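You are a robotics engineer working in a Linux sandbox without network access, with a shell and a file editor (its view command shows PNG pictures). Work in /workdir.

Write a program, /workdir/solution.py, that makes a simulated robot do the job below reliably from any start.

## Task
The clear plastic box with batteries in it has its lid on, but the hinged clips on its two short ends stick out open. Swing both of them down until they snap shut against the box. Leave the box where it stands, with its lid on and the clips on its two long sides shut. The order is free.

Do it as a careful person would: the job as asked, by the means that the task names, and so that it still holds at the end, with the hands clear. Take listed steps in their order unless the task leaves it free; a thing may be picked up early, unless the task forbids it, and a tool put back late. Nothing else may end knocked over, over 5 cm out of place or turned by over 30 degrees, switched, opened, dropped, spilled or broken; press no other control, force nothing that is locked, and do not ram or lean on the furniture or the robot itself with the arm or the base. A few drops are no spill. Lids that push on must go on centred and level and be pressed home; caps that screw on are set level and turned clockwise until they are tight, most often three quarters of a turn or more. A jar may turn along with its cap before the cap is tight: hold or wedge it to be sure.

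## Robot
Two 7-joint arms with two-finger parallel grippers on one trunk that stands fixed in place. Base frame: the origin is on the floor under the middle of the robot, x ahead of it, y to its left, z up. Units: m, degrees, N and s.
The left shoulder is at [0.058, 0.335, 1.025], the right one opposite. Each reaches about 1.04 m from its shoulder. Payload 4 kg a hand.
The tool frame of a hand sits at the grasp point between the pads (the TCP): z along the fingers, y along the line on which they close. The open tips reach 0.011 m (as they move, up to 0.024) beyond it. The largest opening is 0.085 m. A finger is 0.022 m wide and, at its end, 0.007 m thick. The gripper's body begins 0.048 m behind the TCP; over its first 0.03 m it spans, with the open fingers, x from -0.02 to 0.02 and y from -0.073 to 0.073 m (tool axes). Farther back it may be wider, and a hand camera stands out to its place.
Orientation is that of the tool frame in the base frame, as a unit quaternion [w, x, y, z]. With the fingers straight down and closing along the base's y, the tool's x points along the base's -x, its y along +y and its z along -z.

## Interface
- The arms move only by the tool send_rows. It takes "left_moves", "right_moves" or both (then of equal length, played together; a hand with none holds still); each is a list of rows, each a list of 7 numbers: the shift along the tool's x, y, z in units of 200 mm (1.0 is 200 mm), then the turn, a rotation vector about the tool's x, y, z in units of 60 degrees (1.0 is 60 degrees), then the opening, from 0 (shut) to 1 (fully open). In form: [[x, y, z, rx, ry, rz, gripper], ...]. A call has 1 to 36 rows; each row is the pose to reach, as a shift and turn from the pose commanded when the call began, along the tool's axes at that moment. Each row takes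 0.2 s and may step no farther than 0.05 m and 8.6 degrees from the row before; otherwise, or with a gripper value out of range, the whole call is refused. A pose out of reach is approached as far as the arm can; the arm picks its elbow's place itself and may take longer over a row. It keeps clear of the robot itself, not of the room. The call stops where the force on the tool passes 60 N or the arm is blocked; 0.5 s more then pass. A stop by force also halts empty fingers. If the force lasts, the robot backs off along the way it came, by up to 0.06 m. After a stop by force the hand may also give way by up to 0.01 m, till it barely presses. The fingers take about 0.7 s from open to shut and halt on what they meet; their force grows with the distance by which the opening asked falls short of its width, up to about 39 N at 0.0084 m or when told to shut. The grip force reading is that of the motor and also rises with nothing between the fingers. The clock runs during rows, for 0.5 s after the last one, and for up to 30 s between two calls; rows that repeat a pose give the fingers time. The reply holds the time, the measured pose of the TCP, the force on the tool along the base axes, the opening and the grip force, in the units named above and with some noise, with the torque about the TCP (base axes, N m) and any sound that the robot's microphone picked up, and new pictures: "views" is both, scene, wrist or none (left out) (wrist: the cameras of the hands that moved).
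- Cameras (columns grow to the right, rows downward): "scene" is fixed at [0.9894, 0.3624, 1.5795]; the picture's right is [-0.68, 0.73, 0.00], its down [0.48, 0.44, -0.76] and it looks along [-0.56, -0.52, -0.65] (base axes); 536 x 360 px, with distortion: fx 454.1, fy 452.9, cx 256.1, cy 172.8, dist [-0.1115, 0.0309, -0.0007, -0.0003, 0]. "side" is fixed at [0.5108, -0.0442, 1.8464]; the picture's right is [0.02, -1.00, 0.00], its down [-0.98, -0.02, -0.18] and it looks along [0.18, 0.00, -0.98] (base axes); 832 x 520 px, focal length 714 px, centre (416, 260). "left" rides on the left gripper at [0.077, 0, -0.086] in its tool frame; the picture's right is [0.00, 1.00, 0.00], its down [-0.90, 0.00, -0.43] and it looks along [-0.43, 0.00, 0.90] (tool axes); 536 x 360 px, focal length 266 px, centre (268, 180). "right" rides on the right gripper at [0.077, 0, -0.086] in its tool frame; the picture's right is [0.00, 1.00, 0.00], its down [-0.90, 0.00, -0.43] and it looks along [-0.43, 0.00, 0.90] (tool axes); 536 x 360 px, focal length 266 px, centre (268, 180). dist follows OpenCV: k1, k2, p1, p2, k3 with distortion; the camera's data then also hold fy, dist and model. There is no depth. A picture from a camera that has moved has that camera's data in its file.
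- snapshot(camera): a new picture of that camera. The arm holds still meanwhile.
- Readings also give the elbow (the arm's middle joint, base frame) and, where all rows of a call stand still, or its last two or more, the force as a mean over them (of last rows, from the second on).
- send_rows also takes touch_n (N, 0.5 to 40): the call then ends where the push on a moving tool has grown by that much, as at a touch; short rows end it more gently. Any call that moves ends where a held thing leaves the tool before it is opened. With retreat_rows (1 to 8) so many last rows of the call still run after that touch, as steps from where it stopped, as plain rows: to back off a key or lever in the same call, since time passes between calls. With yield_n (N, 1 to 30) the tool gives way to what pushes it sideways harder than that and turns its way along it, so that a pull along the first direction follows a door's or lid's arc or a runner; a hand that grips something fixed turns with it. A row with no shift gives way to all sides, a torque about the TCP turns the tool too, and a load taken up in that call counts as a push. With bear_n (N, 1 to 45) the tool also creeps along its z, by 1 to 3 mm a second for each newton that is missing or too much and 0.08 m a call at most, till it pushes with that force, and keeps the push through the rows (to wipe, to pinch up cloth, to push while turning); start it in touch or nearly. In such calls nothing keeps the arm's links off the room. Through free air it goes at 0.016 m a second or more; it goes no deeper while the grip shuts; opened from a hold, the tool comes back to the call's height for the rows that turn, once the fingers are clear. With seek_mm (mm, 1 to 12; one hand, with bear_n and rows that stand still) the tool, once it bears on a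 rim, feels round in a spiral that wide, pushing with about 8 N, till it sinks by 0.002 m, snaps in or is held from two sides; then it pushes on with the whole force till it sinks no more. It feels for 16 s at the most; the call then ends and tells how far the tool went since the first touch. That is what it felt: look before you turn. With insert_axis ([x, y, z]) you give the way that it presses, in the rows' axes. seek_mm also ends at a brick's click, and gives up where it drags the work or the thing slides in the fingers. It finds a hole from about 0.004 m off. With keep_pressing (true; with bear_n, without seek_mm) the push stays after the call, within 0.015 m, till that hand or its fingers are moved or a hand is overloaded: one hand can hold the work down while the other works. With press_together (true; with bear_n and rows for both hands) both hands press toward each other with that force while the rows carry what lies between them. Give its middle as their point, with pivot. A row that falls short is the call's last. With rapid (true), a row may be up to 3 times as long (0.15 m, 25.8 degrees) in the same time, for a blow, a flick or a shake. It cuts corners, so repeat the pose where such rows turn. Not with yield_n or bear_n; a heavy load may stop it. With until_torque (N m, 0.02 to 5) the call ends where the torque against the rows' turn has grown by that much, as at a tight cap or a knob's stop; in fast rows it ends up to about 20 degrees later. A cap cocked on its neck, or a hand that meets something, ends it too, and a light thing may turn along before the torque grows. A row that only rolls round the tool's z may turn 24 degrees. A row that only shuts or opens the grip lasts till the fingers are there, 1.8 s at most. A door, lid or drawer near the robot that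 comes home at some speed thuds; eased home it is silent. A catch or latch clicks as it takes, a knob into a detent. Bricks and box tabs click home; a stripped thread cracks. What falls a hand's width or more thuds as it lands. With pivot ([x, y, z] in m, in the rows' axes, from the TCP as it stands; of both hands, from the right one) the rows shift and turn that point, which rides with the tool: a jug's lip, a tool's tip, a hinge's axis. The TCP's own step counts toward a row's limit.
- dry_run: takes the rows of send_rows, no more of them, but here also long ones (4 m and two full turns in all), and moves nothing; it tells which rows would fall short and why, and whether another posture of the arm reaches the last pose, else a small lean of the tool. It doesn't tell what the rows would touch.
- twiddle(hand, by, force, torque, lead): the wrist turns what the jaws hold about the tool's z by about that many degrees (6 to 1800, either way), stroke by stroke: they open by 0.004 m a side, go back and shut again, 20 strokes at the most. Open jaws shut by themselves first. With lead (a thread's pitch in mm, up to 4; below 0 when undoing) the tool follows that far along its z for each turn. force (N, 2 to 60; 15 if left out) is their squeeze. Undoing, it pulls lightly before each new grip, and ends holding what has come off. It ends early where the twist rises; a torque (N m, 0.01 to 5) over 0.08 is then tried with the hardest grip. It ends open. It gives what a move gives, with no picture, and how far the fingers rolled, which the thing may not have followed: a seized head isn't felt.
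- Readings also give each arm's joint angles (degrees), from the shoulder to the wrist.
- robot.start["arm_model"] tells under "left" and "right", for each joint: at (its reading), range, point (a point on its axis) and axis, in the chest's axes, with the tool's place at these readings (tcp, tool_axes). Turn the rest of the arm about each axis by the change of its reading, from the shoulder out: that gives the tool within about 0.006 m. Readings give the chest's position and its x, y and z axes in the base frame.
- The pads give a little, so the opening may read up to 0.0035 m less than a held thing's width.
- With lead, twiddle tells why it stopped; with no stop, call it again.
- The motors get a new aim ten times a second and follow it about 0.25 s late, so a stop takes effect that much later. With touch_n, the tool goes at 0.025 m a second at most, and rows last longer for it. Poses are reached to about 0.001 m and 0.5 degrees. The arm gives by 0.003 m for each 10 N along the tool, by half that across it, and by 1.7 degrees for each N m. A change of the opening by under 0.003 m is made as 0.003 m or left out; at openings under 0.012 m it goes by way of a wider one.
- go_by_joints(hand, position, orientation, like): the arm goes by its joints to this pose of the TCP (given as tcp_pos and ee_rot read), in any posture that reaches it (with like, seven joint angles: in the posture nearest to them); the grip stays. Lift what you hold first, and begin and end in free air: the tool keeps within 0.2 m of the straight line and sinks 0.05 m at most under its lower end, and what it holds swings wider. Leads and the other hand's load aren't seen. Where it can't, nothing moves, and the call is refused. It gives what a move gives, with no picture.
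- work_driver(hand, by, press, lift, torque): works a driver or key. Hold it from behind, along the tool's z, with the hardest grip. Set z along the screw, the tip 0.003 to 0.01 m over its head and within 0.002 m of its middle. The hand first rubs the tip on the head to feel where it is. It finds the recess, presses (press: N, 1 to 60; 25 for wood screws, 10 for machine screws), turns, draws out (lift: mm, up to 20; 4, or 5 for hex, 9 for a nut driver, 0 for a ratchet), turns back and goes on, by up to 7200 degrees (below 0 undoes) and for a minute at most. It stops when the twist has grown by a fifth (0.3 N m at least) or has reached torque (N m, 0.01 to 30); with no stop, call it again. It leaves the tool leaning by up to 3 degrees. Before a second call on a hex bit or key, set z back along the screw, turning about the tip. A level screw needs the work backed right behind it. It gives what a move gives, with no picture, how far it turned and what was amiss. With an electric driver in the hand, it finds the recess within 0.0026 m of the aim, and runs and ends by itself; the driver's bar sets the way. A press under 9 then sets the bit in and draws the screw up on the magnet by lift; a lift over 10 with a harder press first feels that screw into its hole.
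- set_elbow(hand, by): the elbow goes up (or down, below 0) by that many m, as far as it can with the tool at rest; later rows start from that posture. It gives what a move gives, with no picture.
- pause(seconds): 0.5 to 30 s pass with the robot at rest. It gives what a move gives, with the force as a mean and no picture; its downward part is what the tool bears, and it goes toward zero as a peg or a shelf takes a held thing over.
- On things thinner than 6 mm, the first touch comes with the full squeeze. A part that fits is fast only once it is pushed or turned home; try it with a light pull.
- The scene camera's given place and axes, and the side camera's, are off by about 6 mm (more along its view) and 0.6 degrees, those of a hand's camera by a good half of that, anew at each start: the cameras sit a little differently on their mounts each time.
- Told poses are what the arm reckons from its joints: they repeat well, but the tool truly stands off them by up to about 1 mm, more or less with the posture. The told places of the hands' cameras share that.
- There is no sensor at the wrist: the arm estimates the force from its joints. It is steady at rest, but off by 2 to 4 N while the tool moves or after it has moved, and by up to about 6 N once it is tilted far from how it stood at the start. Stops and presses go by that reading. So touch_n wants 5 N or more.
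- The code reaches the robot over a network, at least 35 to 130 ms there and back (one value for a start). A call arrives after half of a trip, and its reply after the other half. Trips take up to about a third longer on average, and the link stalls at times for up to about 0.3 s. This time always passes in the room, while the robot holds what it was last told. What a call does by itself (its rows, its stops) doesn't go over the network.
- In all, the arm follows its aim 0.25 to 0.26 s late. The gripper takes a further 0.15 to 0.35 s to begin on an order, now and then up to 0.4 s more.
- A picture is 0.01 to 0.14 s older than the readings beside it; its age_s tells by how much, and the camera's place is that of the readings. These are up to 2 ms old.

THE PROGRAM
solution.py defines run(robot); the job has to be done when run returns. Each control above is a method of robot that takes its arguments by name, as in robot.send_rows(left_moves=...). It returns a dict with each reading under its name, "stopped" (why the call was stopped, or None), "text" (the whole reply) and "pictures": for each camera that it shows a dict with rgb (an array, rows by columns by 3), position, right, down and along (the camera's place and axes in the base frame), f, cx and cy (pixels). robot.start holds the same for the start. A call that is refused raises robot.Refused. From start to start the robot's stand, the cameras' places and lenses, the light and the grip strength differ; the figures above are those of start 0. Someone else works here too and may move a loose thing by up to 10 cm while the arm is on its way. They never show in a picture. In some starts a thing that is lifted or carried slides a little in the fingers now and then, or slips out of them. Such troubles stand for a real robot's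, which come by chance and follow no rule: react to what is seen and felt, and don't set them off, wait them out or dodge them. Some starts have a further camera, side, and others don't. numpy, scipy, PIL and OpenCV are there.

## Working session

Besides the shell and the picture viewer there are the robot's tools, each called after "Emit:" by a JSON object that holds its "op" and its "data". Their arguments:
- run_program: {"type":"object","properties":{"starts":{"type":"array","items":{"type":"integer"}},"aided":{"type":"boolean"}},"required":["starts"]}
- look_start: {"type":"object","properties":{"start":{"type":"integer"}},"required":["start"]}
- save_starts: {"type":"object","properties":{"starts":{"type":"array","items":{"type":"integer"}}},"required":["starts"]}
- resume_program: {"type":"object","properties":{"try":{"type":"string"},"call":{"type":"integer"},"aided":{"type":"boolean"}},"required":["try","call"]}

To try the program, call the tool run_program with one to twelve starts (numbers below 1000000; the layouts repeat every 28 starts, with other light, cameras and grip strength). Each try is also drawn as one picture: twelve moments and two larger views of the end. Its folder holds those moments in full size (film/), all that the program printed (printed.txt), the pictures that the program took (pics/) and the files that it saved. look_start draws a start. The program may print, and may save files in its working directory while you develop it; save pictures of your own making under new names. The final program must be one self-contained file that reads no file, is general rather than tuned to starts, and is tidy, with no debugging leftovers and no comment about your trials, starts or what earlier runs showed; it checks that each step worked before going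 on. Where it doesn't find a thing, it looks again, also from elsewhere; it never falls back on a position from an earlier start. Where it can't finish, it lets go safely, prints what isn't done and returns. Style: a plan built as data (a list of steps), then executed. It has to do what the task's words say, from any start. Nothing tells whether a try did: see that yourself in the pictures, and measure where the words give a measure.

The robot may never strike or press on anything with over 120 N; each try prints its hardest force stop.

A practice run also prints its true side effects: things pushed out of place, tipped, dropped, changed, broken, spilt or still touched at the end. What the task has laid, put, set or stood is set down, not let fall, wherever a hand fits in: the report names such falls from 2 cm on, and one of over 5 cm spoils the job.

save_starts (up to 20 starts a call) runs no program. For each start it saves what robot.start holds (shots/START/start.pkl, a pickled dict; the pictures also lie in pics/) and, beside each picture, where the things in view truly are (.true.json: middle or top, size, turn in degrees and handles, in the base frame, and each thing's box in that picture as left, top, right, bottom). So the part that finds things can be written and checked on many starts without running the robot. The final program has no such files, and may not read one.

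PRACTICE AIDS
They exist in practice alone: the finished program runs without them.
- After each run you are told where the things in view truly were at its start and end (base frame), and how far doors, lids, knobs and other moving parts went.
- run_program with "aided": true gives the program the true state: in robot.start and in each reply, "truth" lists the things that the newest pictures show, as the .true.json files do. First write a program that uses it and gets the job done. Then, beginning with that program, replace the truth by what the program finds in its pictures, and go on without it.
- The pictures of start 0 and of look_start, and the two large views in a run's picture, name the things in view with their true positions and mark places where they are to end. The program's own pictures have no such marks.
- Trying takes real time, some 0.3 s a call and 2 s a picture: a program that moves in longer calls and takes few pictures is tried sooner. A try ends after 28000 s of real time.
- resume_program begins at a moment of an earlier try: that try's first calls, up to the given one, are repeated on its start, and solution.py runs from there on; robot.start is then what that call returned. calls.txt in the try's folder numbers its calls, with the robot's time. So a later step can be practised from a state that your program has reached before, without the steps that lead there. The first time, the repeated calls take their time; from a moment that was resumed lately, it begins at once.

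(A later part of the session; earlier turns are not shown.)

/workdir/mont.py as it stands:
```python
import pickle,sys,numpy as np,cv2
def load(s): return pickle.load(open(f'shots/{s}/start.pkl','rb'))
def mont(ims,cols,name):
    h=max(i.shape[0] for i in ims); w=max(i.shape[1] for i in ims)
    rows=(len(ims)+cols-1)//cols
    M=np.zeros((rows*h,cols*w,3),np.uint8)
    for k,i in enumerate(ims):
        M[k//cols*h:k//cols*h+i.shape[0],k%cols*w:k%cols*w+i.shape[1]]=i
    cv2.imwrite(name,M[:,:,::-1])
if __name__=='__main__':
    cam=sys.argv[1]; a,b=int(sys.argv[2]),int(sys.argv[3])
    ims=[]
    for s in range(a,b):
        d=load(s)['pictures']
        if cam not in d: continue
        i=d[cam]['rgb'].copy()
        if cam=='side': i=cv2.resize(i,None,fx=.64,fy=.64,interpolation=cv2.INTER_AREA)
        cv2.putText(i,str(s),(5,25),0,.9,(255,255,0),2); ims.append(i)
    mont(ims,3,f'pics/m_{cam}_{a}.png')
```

```bash
cd /workdir; cat runs/004_start0/printed.txt | cut -c1-230 | head -75; cat > vw.py <<'E'
import pickle,sys,cv2
from mont import mont
run=sys.argv[1]; ims=[]
for n in sys.argv[2:]:
    d=pickle.load(open(f'{run}/{n}.pkl','rb'))['pictures']
    for c in ('left','right','scene'):
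        if c in d: ims.append(d[c]['rgb'])
mont(ims,3,'pics/vw.png')
E
python3 vw.py runs/004_start0 v1 v2 v3 v4 v5
```

```text
 [0.0, 0.0, 0.0]
right_moment: [0.0, 0.0, 0.0]
right_grip_width: 0.0851
right_finger_force: 0.0
right_joint angles: [31.3, 2.0, 1.0, 76.7, 0.0, 101.3, 149.7]
right_elbow: [0.075, -0.3268, 1.445]
chest position: [0.0, 0.0, 1.0248]
chest axes: [[1.0, -0.0002, 0.0], [0.0002, 1.0, 0.0], [0.0, 0.0, 1.0]]
time: 3.8
left_tcp_pos: [0.4222, 0.1819, 1.1001]
left_ee_rot: [0.002, 1.0, 0.003, 0.001]
left_wrist_force: [-2.0, -0.8, -0.1]
left_moment: [0.26, -0.27, 0.09]
left_grip_width: 0.0851
left_finger_force: 0.1
left_joint angles: [75.2, 19.6, 75.4, 86.3, -19.2, 88.5, -0.4]
left_elbow: [0.107, 0.1901, 1.4191]
right_tcp_pos: [0.3386, -0.1663, 1.1976]
right_ee_rot: [-0.001, 1.0, -0.003, -0.001]
right_wrist_force: [-0.5, -0.3, -0.7]
right_moment: [0.16, 0.13, 0.05]
right_grip_width: 0.0851
right_finger_force: 0.0
right_joint angles: [35.0, 1.9, 5.2, 76.8, -0.3, 101.3, -30.2]
right_elbow: [0.0749, -0.326, 1.4451]
left joints allow a turn about the tool's z of: [190.0, -210.0]
right joints allow a turn about the tool's z of: [140.0, -200.0]
chest position: [0.0, 0.0, 1.0248]
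chest axes: [[1.0, 0.0, 0.0], [0.0, 1.0, 0.0], [0.0, 0.0, 1.0]]
['left_joint angles: [78.7, 22.7, 72.1, 92.2, -34.8, 35.6, -2.8]', 'right_joint angles: [23.4, 7.9, 10.2, 96.8, -4.5, 28.6, -16.7]']
['left_joint angles: [62.3, 30.3, 58.5, 90.1, -47.4, 30.2, 7.2]', 'right_joint angles: [17.7, 18.2, 6.7, 95.5, -10.9, 19.3, -9.8]']
['left_joint angles: [53.7, 37.4, 50.1, 85.3, -53.4, 27.4, 11.0]', 'right_joint angles: [16.6, 27.1, 5.0, 91.3, -12.3, 15.3, -9.0]']
['left_joint angles: [53.2, 38.9, 47.5, 87.4, -57.8, 23.2, 15.0]', 'right_joint angles: [16.3, 29.0, 3.6, 93.0, -12.7, 11.5, -8.4]']
(0.107, 0.025) 11.2 None ('left', [0.7349, 0.0565, 1.0135], [0.6, 0.3, 0.6]) ('right', [0.7348, -0.1575, 1.0146], [0.6, 0.3, -1.4]) []
[('left clip', 69.3, [0.75, 0.045, 0.986]), ('right clip', 72.6, [0.75, -0.147, 0.986]), ('front clip', -0.0, [0.693, -0.051, 0.979])]
['left_joint angles: [52.9, 39.3, 47.3, 87.3, -58.0, 23.2, 14.5]', 'right_joint angles: [16.9, 29.4, 4.3, 93.5, -12.8, 10.5, -8.9]']
(0.107, 0.02) 13.2 None ('left', [0.7358, 0.057, 1.0096], [-0.5, -0.7, -0.1]) ('right', [0.7351, -0.1579, 1.009], [1.0, 1.4, -0.8]) []
[('left clip', 63.3, [0.75, 0.045, 0.985]), ('right clip', 60.3, [0.75, -0.146, 0.984]), ('front clip', -0.0, [0.693, -0.051, 0.979])]
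['left_joint angles: [52.5, 39.4, 46.5, 87.6, -58.2, 23.0, 15.4]', 'right_joint angles: [16.7, 29.8, 3.9, 93.9, -12.8, 9.7, -8.8]']
(0.107, 0.015) 14.4 None ('left', [0.7343, 0.0571, 1.004], [0.8, -0.2, 0.7]) ('right', [0.7352, -0.1578, 1.0034], [1.8, -0.2, -0.7]) []
[('left clip', 43.2, [0.75, 0.043, 0.982]), ('right clip', 40.1, [0.75, -0.144, 0.982]), ('front clip', -0.0, [0.693, -0.051, 0.979])]
['left_joint angles: [51.7, 39.4, 44.7, 88.4, -59.5, 20.9, 17.3]', 'right_joint angles: [16.7, 30.1, 3.8, 94.3, -12.9, 9.0, -8.8]']
(0.107, 0.01) 15.6 None ('left', [0.736, 0.0566, 0.999], [1.1, -0.5, -0.1]) ('right', [0.7345, -0.1569, 0.9994], [1.1, -1.6, -1.2]) []
[('left clip', 25.3, [0.75, 0.04, 0.98]), ('right clip', 26.5, [0.75, -0.142, 0.98]), ('front clip', -0.0, [0.693, -0.051, 0.979])]
['left_joint angles: [52.0, 39.9, 45.0, 88.4, -59.3, 21.0, 16.4]', 'right_joint angles: [15.1, 30.6, 2.0, 94.7, -12.8, 8.0, -7.8]']
(0.107, 0.005) 16.8 None ('left', [0.7349, 0.056, 0.9941], [1.4, -1.1, 1.2]) ('right', [0.7352, -0.1581, 0.9939], [0.3, 0.2, -0.6]) ['heard: click, click']
[('left clip', 0.0, [0.75, 0.036, 0.979]), ('right clip', 0.0, [0.75, -0.137, 0.979]), ('front clip', -0.0, [0.693, -0.051, 0.979])]
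['left_joint angles: [50.5, 39.4, 42.4, 89.3, -60.7, 19.2, 19.0]', 'right_joint angles: [16.7, 30.9, 3.5, 95.4, -12.8, 6.8, -8.5]']
(0.107, 0.0) 18.0 None ('left', [0.7342, 0.057, 0.989], [-0.1, -0.6, -1.1]) ('right', [0.7354, -0.1572, 0.9894], [0.5, -0.1, -0.6]) []
[('left clip', 0.0, [0.75, 0.036, 0.979]), ('right clip', 0.0, [0.75, -0.137, 0.979]), ('front clip', -0.0, [0.693, -0.051, 0.979])]
['left_joint angles: [49.9, 39.8, 41.5, 89.3, -61.3, 18.6, 19.6]', 'right_joint angles: [15.8, 31.3, 2.5, 95.7, -13.0, 6.2, -8.3]']
(0.107, -0.005) 19.2 None ('left', [0.7356, 0.0562, 0.9838], [1.2, -2.1, 0.6]) ('right', [0.7347, -0.1573, 0.9835], [0.9, 0.3, -1.6]) []
[('left clip', 0.0, [0.75, 0.036, 0.979]), ('right clip', -0.0, [0.75, -0.137, 0.979]), ('front clip', -0.0, [0.693, -0.051, 0.979])]
['left_joint angles: [50.9, 40.2, 42.7, 89.2, -60.8, 18.7, 18.1]', 'right_joint angles: [16.2, 31.4, 2.9, 95.5, -13.0, 6.4, -8.5]']
(0.105, -0.005) 20.4 None ('left', [0.7353, 0.0553, 0.9842], [1.4, 0.8, 1.4]) ('right', [0.7354, -0.1569, 0.9834], [0.0, -2.1, -1.2]) []
[('left clip', -0.0, [0.75, 0.037, 0.979]), ('right clip', -0.0, [0.751, -0.137, 0.979]), ('front clip', -0.0, [0.694, -0.05, 0.979])]
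['left_joint angles: [50.9, 40.1, 42.6, 89.2, -60.6, 18.7, 18.3]', 'right_joint angles: [17.1, 31.4, 3.9, 95.4, -13.0, 6.6, -8.9]']
(0.103, -0.005) 21.6 None ('left', [0.7353, 0.0553, 0.9843], [1.4, 3.0, 0.6]) ('right', [0.7355, -0.1567, 0.9835], [0.5, -4.4, -2.1]) []
[('left clip', -0.0, [0.75, 0.037, 0.979]), ('right clip', -0.0, [0.751, -0.137, 0.979]), ('front clip', -0.0, [0.694, -0.05, 0.979])]
['left_joint angles: [51.2, 40.5, 43.3, 88.7, -60.0, 19.3, 17.3]', 'right_joint angles: [16.1, 31.5, 2.8, 95.2, -13.0, 6.7, -8.5]']
(0.101, -0.005) 22.8 None ('left', [0.7365, 0.0555, 0.9845], [-0.2, 8.6, 0.7]) ('right', [0.7357, -0.1562, 0.9837], [1.6, -9.3, -2.3]) []
[('left clip', -0.0, [0.751, 0.037, 0.979]), ('right clip', -0.0, [0.751, -0.136, 0.979]), ('front clip', -0.0, [0.694, -0.05, 0.979])]
['left_joint angles: [51.4, 40.6, 43.5, 88.8, -60.0, 19.0, 17.0]', 'right_joint angles: [17.5, 31.5, 4.3, 95.3, -13.1, 6.8, -9.2]']
(0.099, -0.005) 24.1 None ('left', [0.7368, 0.0553, 0.9845], [1.2, 14.7, 0.8]) ('right', [0.7357, -0.156, 0.9838], [1.2, -14.1, -1.7]) []
[('left clip', -0.0, [0.751, 0.037, 0.979]), ('right clip', -0.0, [0.751, -0.137, 0.979]), ('front clip', -0.0, [0.694, -0.05, 0.979])]
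['left_joint angles: [51.4, 40.6, 43.6, 88.6, -59.7, 19.2, 16.7]', 'right_joint angles: [17.3, 31.5, 4.1, 95.4, -13.0, 6.3, -9.1]']
(0.097, -0.005) 25.2 None ('left', [0.737, 0.0553, 0.9845], [0.5, 22.4, 0.7]) ('right', [0.736, -0.1559, 0.9838], [0.4, -22.3, -1.6]) []
[('left clip', -0.0, [0.751, 0.037, 0.979]), ('right clip', -0.0, [0.751, -0.136, 0.979]), ('front clip', -0.0, [0.695, -0.05, 0.979])]
['left_joint angles: [48.7, 39.0, 39.6, 89.8, -61.6, 17.8, 20.8]', 'right_joint angles: [13.7, 31.3, 0.0, 95.7, -12.8, 6.2, -7.2]']
['left_joint angles: [54.6, 37.9, 50.7, 85.7, -55.6, 27.6, 12.7]', 'right_joint angles: [16.1, 27.2, 3.5, 91.2, -11.9, 15.1, -8.9]']
['left_joint angles: [62.1, 30.0, 58.1, 89.6, -47.5, 30.8, 7.6]', 'right_joint angles: [18.2, 18.1, 6.6, 94.9, -10.0, 20.0, -11.3]']
```

View /workdir/pics/vw.png

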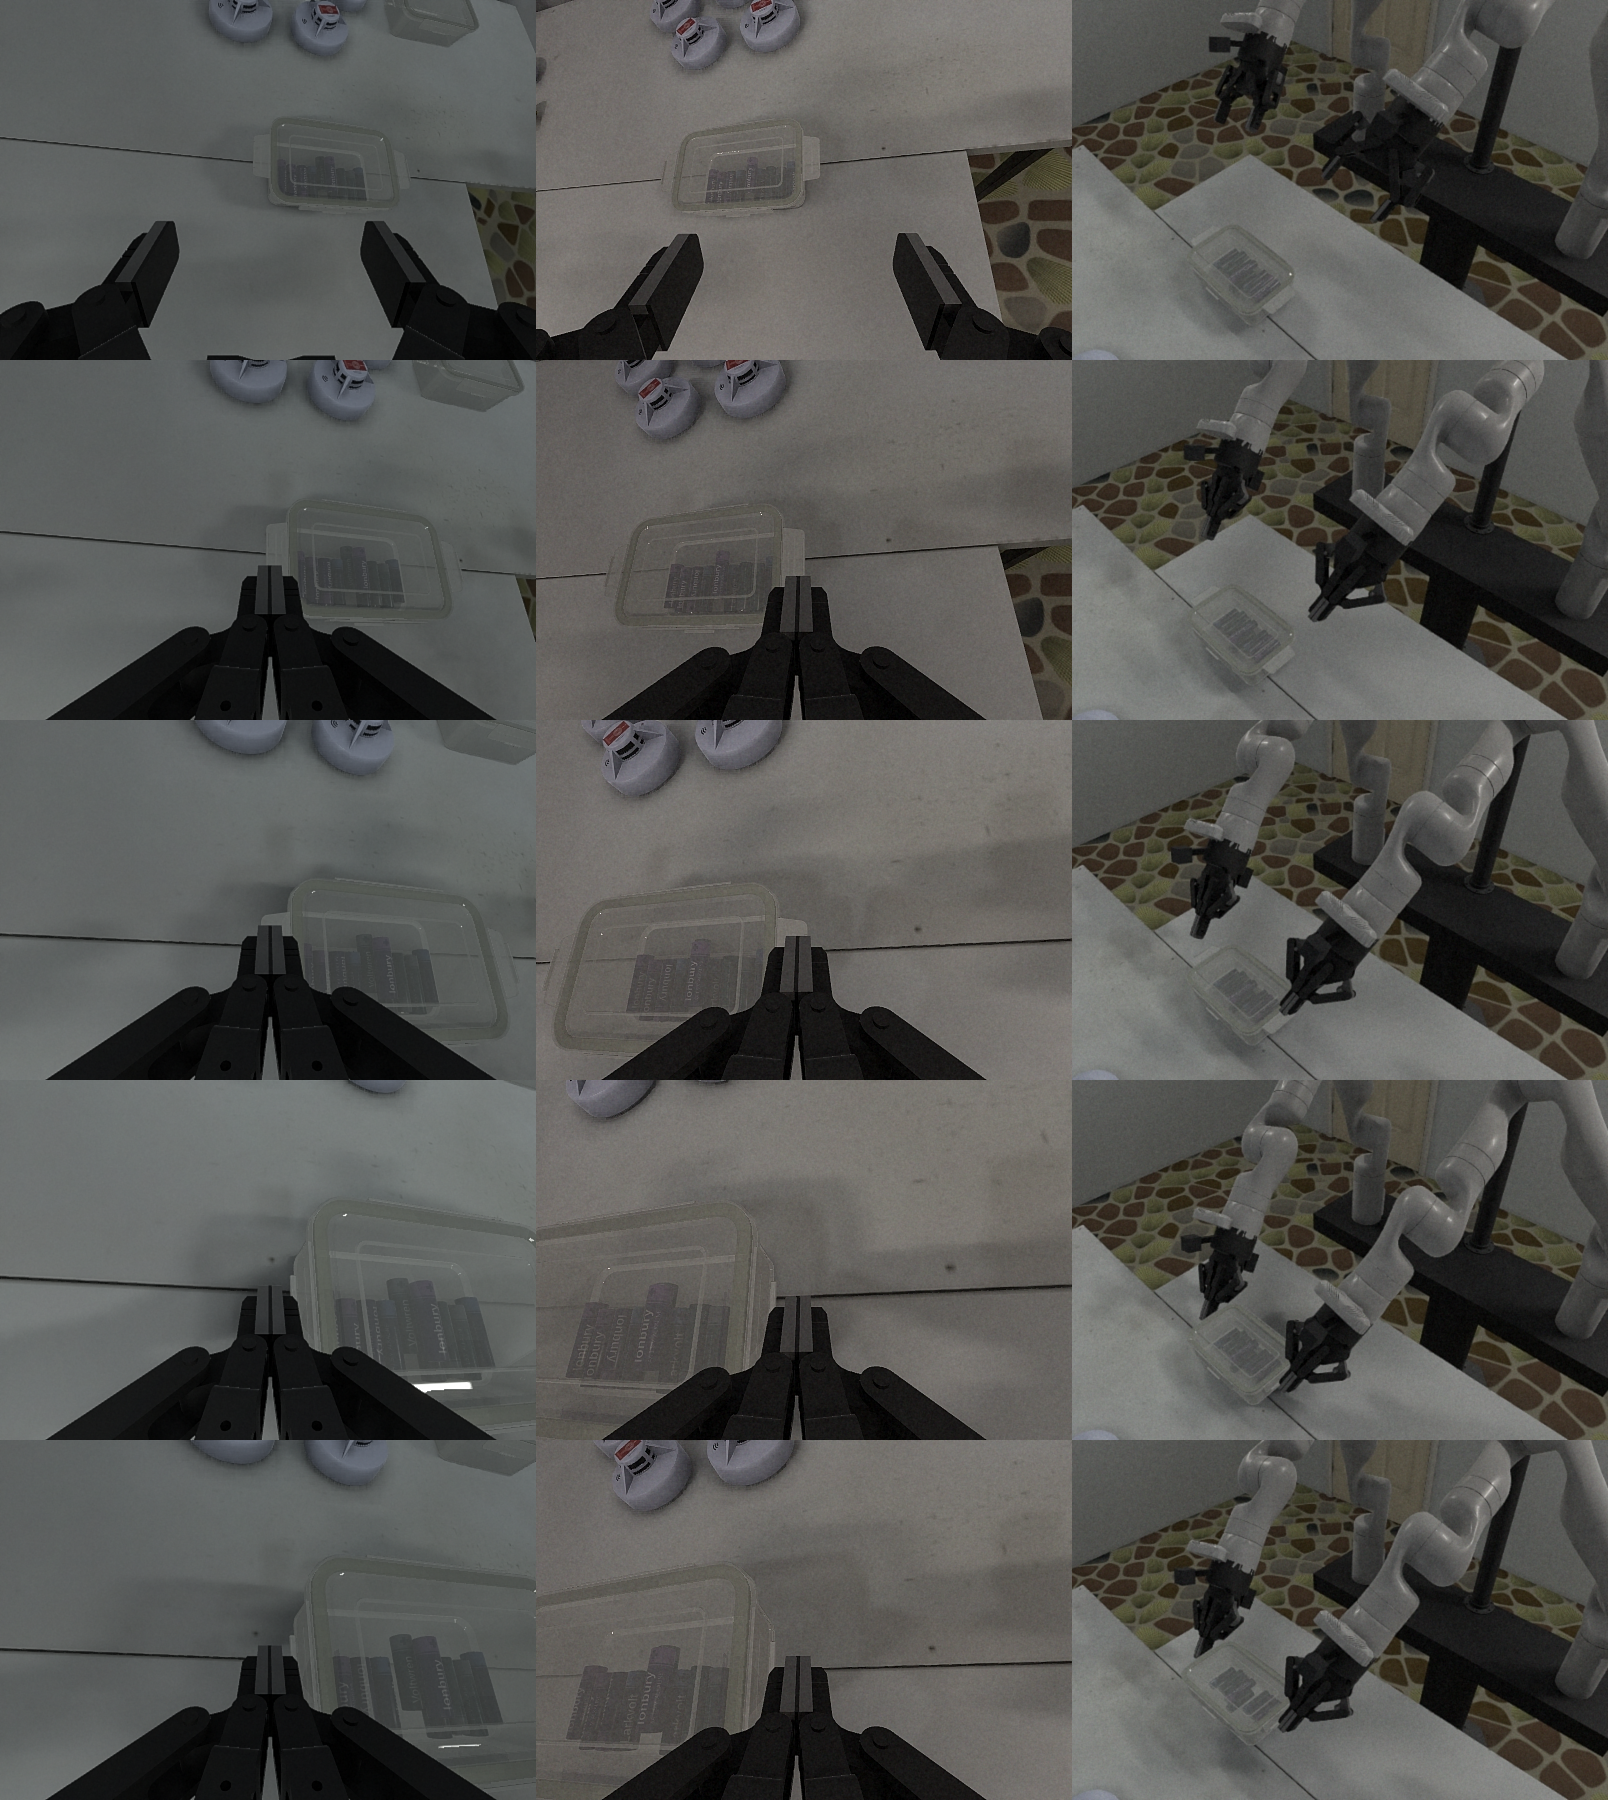

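```bash
cd /workdir; python3 -c "
import pickle
for n in ('v3','v4','v5','v6'):
    d=pickle.load(open(f'runs/004_start0/{n}.pkl','rb'))
    print(n,[d[h+k] for h in ('left','right') for k in ('_tcp_pos','_wrist_force')],[(t['name'][16:],t['centre']) for t in d['truth'] if 'box' in t['name']][:3], [k for k in d if 'hear' in k])
print(list(d))
"
```

```text
v3 [[0.7344, 0.0634, 1.0393], [1.0, 0.0, -0.7], [0.7345, -0.165, 1.0384], [0.8, -1.3, 0.0]] [('left clip', [0.75, 0.046, 0.988]), ('right clip', [0.75, -0.147, 0.988]), ('lid', [0.75, -0.05, 0.987])] []
v4 [[0.734, 0.0556, 0.9843], [1.2, 14.8, 2.4], [0.7338, -0.1565, 0.9837], [1.8, -13.4, -3.1]] [('left clip', [0.748, 0.037, 0.979]), ('right clip', [0.749, -0.136, 0.979]), ('lid', [0.748, -0.05, 0.987])] []
v5 [[0.7312, 0.0553, 1.0345], [-0.5, 6.0, -2.1], [0.7333, -0.157, 1.0381], [1.4, -7.7, -2.8]] [('left clip', [0.745, 0.037, 1.029]), ('right clip', [0.748, -0.137, 1.033]), ('lid', [0.747, -0.05, 1.039])] []
v6 [[0.6891, 0.074, 1.0916], [0.1, -0.1, 0.9], [0.6893, -0.1745, 1.0919], [1.0, -0.3, -0.8]] [('left clip', [0.738, 0.038, 0.979]), ('right clip', [0.739, -0.136, 0.979]), ('front clip', [0.682, -0.049, 0.979])] []
['stopped', 'text', 'time', 'left_tcp_pos', 'left_ee_rot', 'left_wrist_force', 'left_moment', 'left_grip_width', 'left_finger_force', 'left_joint angles', 'left_elbow', 'right_tcp_pos', 'right_ee_rot', 'right_wrist_force', 'right_moment', 'right_grip_width', 'right_finger_force', 'right_joint angles', 'right_elbow', "left joints allow a turn about the tool's z of", "right joints allow a turn about the tool's z of", 'chest position', 'chest axes', 'truth', 'pictures']
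```

```bash
cd /workdir; python3 -c "
from mont import *
for s in range(0,40,3):
    d=load(s); print(s,d['left_joint angles'],d['right_joint angles'])
"
cat > base.py <<'E'
import numpy as np, pickle
from scipy.spatial.transform import Rotation as Rot
def rx(d): return Rot.from_euler('x',d,degrees=True).as_matrix()
def ry(d): return Rot.from_euler('y',d,degrees=True).as_matrix()
def rz(d): return Rot.from_euler('z',d,degrees=True).as_matrix()
UP=np.diag([1.,-1,-1])
SIDE={'left':1,'right':-1}
def ori(side,pitch,lean): return rx(-side*lean)@ry(-pitch)@UP
class A:
    def __init__(s,robot):
        s.r=robot; s.last=robot.start; s.grip=1; s.sync()
    def sync(s): s.aim={h:s.pose(h) for h in SIDE}
    def pose(s,h):
        q=s.last[h+'_ee_rot']; return np.array(s.last[h+'_tcp_pos']),Rot.from_quat([*q[1:],q[0]]).as_matrix()
    def move(s,goals,step=0.04,hold=0,**kw):
        rel={};n=1
        for h,(p,R) in goals.items():
            p0,R0=s.aim[h]; d=R0.T@(np.array(p)-p0); w=Rot.from_matrix(R0.T@R).as_rotvec(degrees=True)
            rel[h]=d,w; n=max(n,int(np.ceil(np.linalg.norm(d)/step)),int(np.ceil(np.linalg.norm(w)/8)))
        n=min(n,36-hold)
        a={h+'_moves':[[*map(float,d*min(k,n)/n/.2),*map(float,w*min(k,n)/n/60),s.grip] for k in range(1,n+1+hold)] for h,(d,w) in rel.items()}
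        kw.setdefault('views','none')
        s.last=s.r.send_rows(**a,**kw)
        s.aim=dict(goals)
        if s.last['stopped'] or 'out of reach' in s.last['text']: s.sync()
        return s.last
    def show(s,tag):
        L=s.last
        print(tag,L['time'],L['stopped'],*[(L[h+'_tcp_pos'],L[h+'_wrist_force'],L[h+'_joint angles']) for h in('left','right')],[l for l in L['text'].split('\n') if 'heard' in l or 'reach' in l or 'touch' in l])
        print('     ',[(t['name'][16:],t.get('now'),t['centre']) for t in L.get('truth',[]) if 't clip' in t['name']])
    def save(s,name,d=None):
        pickle.dump(d or s.last,open(name+'.pkl','wb'))
E
cat > exp3.py <<'E'
def run(robot):
    a=A(robot)
    rng=np.random.default_rng(int(robot.start['pictures']['scene']['rgb'].sum()))
    def centre(r):
        T={t['name']:t for t in r['truth']}
        return (np.array(T['new battery box left clip']['pivot'])+np.array(T['new battery box right clip']['pivot']))/2
    c=centre(robot.start)
    for h,s in SIDE.items():
        q=Rot.from_matrix(ori(s,55,10)).as_quat()
        a.last=robot.go_by_joints(hand=h,position=[.50,.17*s,1.2],orientation=[q[3],*q[:3]],like=[20,10,0,95,0,20,0]); a.show(h)
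    a.sync()
    def both(dx,dy,dz,pitch,lean,off=(0,0,0),yaw=0,tag=None,**kw):
        r=a.move({h:(c+off+rz(yaw)@[dx,s*dy,dz],rz(yaw)@ori(s,pitch,lean)) for h,s in SIDE.items()},**kw)
        a.show(tag)
        if tag: a.save(tag)
        return r
    a.move(a.aim,views='both'); a.save('survey')
    both(-.10,.12,.13,40,15,views='wrist',tag='look',hold=1)
    c=centre(a.last)
    both(-.10,.12,.13,40,15,off=[*rng.uniform(-.07,.07,2),0],yaw=rng.uniform(-20,20),views='wrist',tag='lookoff',hold=1)
    a.grip=0
    both(-.012,.11,.05,35,15,views='wrist',tag='hover',hold=1)
    c=centre(a.last)
    both(-.012,.111,-.003,35,15,step=.004,touch_n=10,hold=1)
    both(-.012,.095,-.003,35,15,step=.001,touch_n=6)
    both(-.012,.123,-.003,35,15,step=.01,hold=1)
    both(-.012,.123,.05,35,15,views='wrist',tag='hover2',hold=1)
    a.grip=1
    both(-.10,.12,.13,40,15,views='wrist',tag='look2',hold=1)
E
cat base.py exp3.py > solution.py
```

```text
0 [-19.2, 18.3, -57.4, 83.4, 15.4, 86.6, 142.3] [31.3, 2.0, 1.0, 76.7, 0.0, 101.3, 149.7]
3 [24.5, 8.6, -14.0, 73.9, 2.1, 97.7, 141.9] [32.5, 4.0, 0.0, 78.4, 0.0, 97.7, 147.5]
6 [6.2, 18.5, -31.6, 72.0, 9.6, 92.0, 144.0] [-43.4, 22.5, -86.9, 83.7, 22.5, 94.6, 138.7]
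9 [36.0, 9.0, -1.0, 76.9, 0.1, 94.2, 143.0] [31.7, 0.5, 2.3, 80.2, 0.0, 99.3, 150.6]
12 [25.5, 8.2, -12.0, 70.6, 1.8, 101.3, 142.9] [31.8, 5.5, -1.8, 73.4, 0.1, 101.1, 146.4]
15 [29.2, 5.1, -4.3, 74.0, 0.4, 101.0, 146.6] [-12.5, 17.8, -49.7, 82.0, 13.5, 86.5, 143.4]
18 [10.6, 16.6, -22.4, 78.4, 6.2, 86.2, 147.5] [-33.5, 20.5, -73.8, 86.7, 19.8, 87.4, 139.9]
21 [4.1, 8.5, -17.9, 83.8, 2.6, 88.0, 158.1] [0.8, 17.7, -36.3, 73.1, 10.2, 92.6, 144.7]
24 [27.8, 7.4, -8.8, 74.5, 1.1, 98.1, 143.7] [0.9, 17.4, -35.7, 75.0, 10.0, 90.7, 144.8]
27 [2.8, 8.0, -18.4, 83.8, 2.5, 88.7, 158.9] [1.5, 17.0, -34.3, 75.0, 9.5, 90.8, 145.4]
30 [33.1, 6.5, -1.6, 75.4, 0.2, 98.0, 145.3] [-4.3, 17.5, -40.8, 80.2, 11.4, 86.4, 144.1]
33 [16.9, 2.0, -14.3, 81.9, 0.5, 96.2, 148.9] [33.3, 5.4, -0.5, 79.0, 0.0, 95.7, 146.1]
36 [29.9, 4.4, -2.4, 72.2, 0.2, 103.4, 147.7] [1.7, 18.5, -35.9, 78.0, 10.8, 86.9, 143.2]
39 [29.5, 2.9, -1.8, 75.8, 0.1, 101.3, 148.7] [-2.9, 13.9, -34.6, 73.1, 7.7, 95.4, 149.6]
```

Emit:
{"op": "run_program", "data": {"starts": [1,2], "aided": true}}

```text
start 1: the program ran to its end; ended at 37 s after 11 calls; force stops 0; side effects: none; picture: runs/005_start1/film.png
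truly, at the start (base frame, m): new battery box left clip middle [0.75, 0.146, 0.988], turned to 80.0 degrees (shut 0.0, open 95.0); new battery box right clip middle [0.75, -0.047, 0.988], turned to 80.0 degrees (shut 0.0, open 95.0); new battery box front clip middle [0.693, 0.05, 0.979], turned to -0.0 degrees (shut 0.0, open 95.0); new battery middle [0.735, 0.006, 0.945], turned 0.0 degrees
truly, at the end (base frame, m): new battery box left clip middle [0.75, 0.136, 0.979], turned to -0.0 degrees (shut 0.0, open 95.0); new battery box right clip middle [0.751, -0.037, 0.979], turned to -0.0 degrees (shut 0.0, open 95.0); new battery box front clip middle [0.694, 0.049, 0.979], turned to -0.0 degrees (shut 0.0, open 95.0); new battery box lid middle [0.75, 0.049, 0.987], turned -90.0 degrees; new battery middle [0.741, 0.108, 0.945], turned 0.0 degrees; new battery middle [0.741, -0.009, 0.945], turned 0.0 degrees; new battery middle [0.736, 0.093, 0.945], turned 0.0 degrees; new battery middle [0.735, 0.005, 0.945], turned 0.0 degrees; new battery middle [0.735, 0.079, 0.945], turned -180.0 degrees; new battery middle [0.736, 0.02, 0.945], turned -180.0 degrees; new battery middle [0.748, 0.042, 0.957], turned 0.0 degrees; new battery middle [0.736, 0.064, 0.945], turned 0.0 degrees; new battery middle [0.735, 0.035, 0.945], turned 0.0 degrees; new battery box middle [0.75, 0.049, 0.961], turned -90.0 degrees; new battery middle [0.752, 0.05, 0.945], turned 0.0 degrees; new battery box back clip middle [0.807, 0.05, 0.979], turned to -0.0 degrees (shut 0.0, open 95.0)
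truly, parts that move: new battery box left clip turns from 0 (shut) to 95 (open) degrees: 80 at the start, -0 to 80 on the way, -0 at the end; new battery box right clip turns from 0 (shut) to 95 (open) degrees: 80 at the start, -0 to 80 on the way, -0 at the end; new battery box front clip turns from 0 (shut) to 95 (open) degrees: -0 at the start, -0 to -0 on the way, -0 at the end; new battery box back clip turns from 0 (shut) to 95 (open) degrees: -0 at the start, -0 to -0 on the way, -0 at the end
5, 33.2, 38.4, -41.3]) ([0.6448, -0.109, 1.1188], [0.7, -1.8, -0.2], [-12.7, 25.6, -57.3, 87.7, 54.3, 46.7, -73.7]) []
      [('left clip', 80.0, [0.75, 0.146, 0.988]), ('right clip', 80.0, [0.75, -0.047, 0.988]), ('front clip', -0.0, [0.693, 0.05, 0.979])]
hover 26.1 None ([0.7382, 0.1604, 1.0391], [-0.5, 0.0, 0.3], [-11.9, 37.2, -42.9, 77.2, 36.8, 38.8, -43.5]) ([0.7386, -0.0604, 1.0384], [0.0, -0.4, -0.4], [-3.9, 45.1, -54.8, 70.4, 57.5, 49.0, -61.3]) []
      [('left clip', 80.0, [0.75, 0.146, 0.988]), ('right clip', 80.0, [0.75, -0.047, 0.988]), ('front clip', -0.0, [0.693, 0.05, 0.979])]
None 29.6 None ([0.7381, 0.1618, 0.9857], [-0.9, -0.2, -0.3], [-10.1, 39.2, -38.1, 82.8, 39.6, 30.6, -47.2]) ([0.7386, -0.0607, 0.9859], [0.2, -1.9, 0.1], [-3.1, 46.7, -50.3, 75.9, 61.1, 41.8, -66.7]) []
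      [('left clip', 21.0, [0.75, 0.14, 0.98]), ('right clip', 20.4, [0.75, -0.04, 0.98]), ('front clip', -0.0, [0.693, 0.05, 0.979])]
None 33.1 stopped in row 15 (right hand): the force on the tool changed by as much as was asked; the commanded pose now lies on the row's line, as far along as the tool got ([0.7388, 0.1545, 0.9862], [-0.8, -0.1, -1.3], [-8.7, 39.2, -37.3, 82.4, 39.7, 30.7, -47.9]) ([0.7395, -0.0523, 0.9871], [1.0, -3.7, 2.5], [-1.8, 46.9, -49.7, 75.0, 60.9, 42.2, -66.9]) ['heard: click, click']
      [('left clip', -0.0, [0.75, 0.136, 0.979]), ('right clip', -0.0, [0.751, -0.037, 0.979]), ('front clip', -0.0, [0.694, 0.049, 0.979])]
None 34.5 None ([0.7378, 0.1723, 0.9855], [-0.1, -0.4, -1.5], [-12.7, 39.3, -39.6, 83.6, 38.6, 29.6, -44.2]) ([0.7374, -0.0737, 0.9845], [-1.1, -2.6, 1.0], [-4.8, 46.0, -49.9, 77.6, 60.2, 40.3, -66.5]) []
      [('left clip', -0.0, [0.75, 0.136, 0.979]), ('right clip', -0.0, [0.751, -0.037, 0.979]), ('front clip', -0.0, [0.694, 0.049, 0.979])]
hover2 35.7 None ([0.7378, 0.1725, 1.0389], [-0.1, -0.8, -0.3], [-14.2, 37.0, -43.5, 78.2, 34.5, 37.5, -39.8]) ([0.7372, -0.0732, 1.0375], [0.2, -1.2, -1.6], [-5.2, 43.7, -53.1, 72.1, 54.9, 46.9, -60.3]) []
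      [('left clip', -0.0, [0.75, 0.136, 0.979]), ('right clip', -0.0, [0.751, -0.037, 0.979]), ('front clip', -0.0, [0.694, 0.049, 0.979])]
look2 37.2 None ([0.6489, 0.17, 1.1181], [-0.4, -0.6, 0.8], [-21.0, 19.8, -48.0, 91.2, 28.7, 34.6, -42.6]) ([0.6487, -0.0705, 1.1178], [0.1, -2.4, 0.4], [-9.3, 28.3, -57.2, 84.2, 52.5, 46.6, -68.2]) []
      [('left clip', -0.0, [0.75, 0.136, 0.979]), ('right clip', -0.0, [0.751, -0.037, 0.979]), ('front clip', -0.0, [0.694, 0.049, 0.979])]

start 2: the program ran to its end; ended at 37 s after 11 calls; force stops 0; side effects: none; picture: runs/005_start2/film.png
truly, at the start (base frame, m): new battery box left clip middle [0.75, 0.096, 0.988], turned to 80.0 degrees (shut 0.0, open 95.0); new battery box right clip middle [0.75, -0.097, 0.988], turned to 80.0 degrees (shut 0.0, open 95.0); new battery box front clip middle [0.693, 0.0, 0.979], turned to -0.0 degrees (shut 0.0, open 95.0); new battery middle [0.734, -0.044, 0.945], turned 0.0 degrees; new battery middle [0.74, -0.059, 0.945], turned 0.0 degrees; new battery middle [0.735, -0.03, 0.945], turned 180.0 degrees; new battery middle [0.734, -0.015, 0.945], turned 0.0 degrees; new battery box lid middle [0.75, 0.0, 0.987], turned -90.0 degrees; new battery middle [0.747, -0.008, 0.957], turned 0.0 degrees; new battery middle [0.736, 0.015, 0.945], turned 0.0 degrees; new battery box middle [0.75, 0.0, 0.961], turned -90.0 degrees; new battery middle [0.752, 0.0, 0.945], turned 0.0 degrees; new battery middle [0.735, 0.029, 0.945], turned 180.0 degrees; new battery middle [0.736, 0.044, 0.945], turned 0.0 degrees; new battery middle [0.741, 0.059, 0.945], turned 0.0 degrees; new battery box back clip middle [0.807, 0.0, 0.979], turned to -0.0 degrees (shut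 0.0, open 95.0)
truly, at the end (base frame, m): new battery box left clip middle [0.751, 0.086, 0.979], turned to -0.0 degrees (shut 0.0, open 95.0); new battery box right clip middle [0.75, -0.088, 0.979], turned to -0.0 degrees (shut 0.0, open 95.0); new battery box front clip middle [0.694, -0.001, 0.979], turned to -0.0 degrees (shut 0.0, open 95.0); new battery box lid middle [0.751, -0.001, 0.987], turned -90.0 degrees; new battery middle [0.741, -0.06, 0.945], turned 0.0 degrees; new battery middle [0.741, 0.058, 0.945], turned 0.0 degrees; new battery middle [0.735, -0.045, 0.945], turned 0.0 degrees; new battery middle [0.736, 0.043, 0.945], turned 0.0 degrees; new battery middle [0.736, -0.031, 0.945], turned 180.0 degrees; new battery middle [0.735, 0.028, 0.945], turned 180.0 degrees; new battery middle [0.748, -0.009, 0.957], turned 0.0 degrees; new battery middle [0.735, -0.016, 0.945], turned 0.0 degrees; new battery middle [0.736, 0.014, 0.945], turned 0.0 degrees; new battery box middle [0.751, -0.001, 0.961], turned -90.0 degrees; new battery middle [0.752, -0.001, 0.945], turned 0.0 degrees; new battery box back clip middle [0.807, -0.001, 0.979], turned to -0.0 degrees (shut 0.0, open 95.0)
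truly, parts that move: new battery box left clip turns from 0 (shut) to 95 (open) degrees: 80 at the start, 0 to 80 on the way, -0 at the end; new battery box right clip turns from 0 (shut) to 95 (open) degrees: 80 at the start, -0 to 80 on the way, -0 at the end; new battery box front clip turns from 0 (shut) to 95 (open) degrees: -0 at the start, -0 to -0 on the way, -0 at the end; new battery box back clip turns from 0 (shut) to 95 (open) degrees: -0 at the start, -0 to -0 on the way, -0 at the end
88.7, 48.9, 55.3, -94.8]) ([0.6497, -0.1774, 1.1196], [0.4, 3.9, 0.7], [-41.4, 37.8, -80.6, 86.7, 39.3, 44.5, -25.8]) []
      [('left clip', 80.0, [0.75, 0.096, 0.988]), ('right clip', 80.0, [0.75, -0.097, 0.988]), ('front clip', -0.0, [0.693, 0.0, 0.979])]
hover 26.1 None ([0.7381, 0.1087, 1.0398], [1.8, -3.0, -1.9], [-3.3, 37.3, -37.4, 74.9, 35.8, 38.7, -46.7]) ([0.7392, -0.1111, 1.0397], [0.1, 1.2, 0.2], [-9.7, 41.8, -52.0, 74.2, 50.3, 44.3, -54.8]) []
      [('left clip', 80.0, [0.75, 0.096, 0.988]), ('right clip', 80.0, [0.75, -0.097, 0.988]), ('front clip', -0.0, [0.693, 0.0, 0.979])]
None 30.4 None ([0.7376, 0.1111, 0.9864], [-0.3, -0.7, -0.9], [-1.7, 39.2, -32.9, 80.7, 38.5, 30.5, -50.5]) ([0.7397, -0.112, 0.9867], [-0.5, 2.3, 2.0], [-8.0, 43.4, -46.6, 79.7, 54.0, 36.6, -60.4]) ['heard: click']
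      [('left clip', 0.0, [0.75, 0.087, 0.979]), ('right clip', 18.0, [0.75, -0.09, 0.98]), ('front clip', -0.0, [0.693, 0.0, 0.979])]
None 33.4 stopped in row 12 (left hand): the force on the tool changed by as much as was asked; the commanded pose now lies on the row's line, as far along as the tool got ([0.739, 0.1046, 0.9865], [-1.3, 0.9, -1.2], [-0.1, 39.3, -31.9, 79.8, 38.7, 31.1, -51.4]) ([0.7395, -0.105, 0.9878], [-0.9, 1.0, 1.1], [-7.2, 43.7, -47.0, 79.2, 55.3, 37.7, -61.9]) ['heard: click']
      [('left clip', -0.0, [0.751, 0.086, 0.979]), ('right clip', -0.0, [0.75, -0.088, 0.979]), ('front clip', -0.0, [0.694, -0.001, 0.979])]
None 34.5 None ([0.7372, 0.1224, 0.9855], [0.2, -1.6, -1.6], [-4.2, 39.3, -34.5, 80.9, 37.2, 30.6, -47.5]) ([0.7381, -0.1235, 0.9856], [0.1, 3.2, 0.9], [-10.6, 43.5, -48.3, 81.1, 54.5, 35.8, -59.2]) []
      [('left clip', -0.0, [0.751, 0.086, 0.979]), ('right clip', -0.0, [0.75, -0.088, 0.979]), ('front clip', -0.0, [0.694, -0.001, 0.979])]
hover2 35.7 None ([0.7372, 0.1228, 1.0386], [0.4, -1.5, -1.9], [-5.5, 37.0, -37.9, 75.4, 33.4, 38.5, -43.1]) ([0.738, -0.1238, 1.0386], [-0.5, 3.9, -1.0], [-11.6, 41.3, -52.0, 75.7, 49.2, 42.9, -53.3]) []
      [('left clip', -0.0, [0.751, 0.086, 0.979]), ('right clip', -0.0, [0.75, -0.088, 0.979]), ('front clip', -0.0, [0.694, -0.001, 0.979])]
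look2 37.0 None ([0.6498, 0.1203, 1.1197], [-1.0, -1.8, -2.3], [-8.2, 20.2, -40.0, 88.3, 30.6, 36.3, -48.6]) ([0.6497, -0.1215, 1.1182], [0.5, 1.7, 1.9], [-18.4, 25.2, -57.8, 88.5, 46.3, 40.9, -60.1]) []
      [('left clip', -0.0, [0.751, 0.086, 0.979]), ('right clip', -0.0, [0.75, -0.088, 0.979]), ('front clip', -0.0, [0.694, -0.001, 0.979])]
```

```bash
cd /workdir; sed -i "s/^import numpy as np, pickle/import numpy as np, pickle, builtins\ndef print(*a):\n    with open('log.txt','a') as f: builtins.print(*a,file=f)/" base.py; cat base.py exp3.py > solution.py
```

```text
(no output)
```

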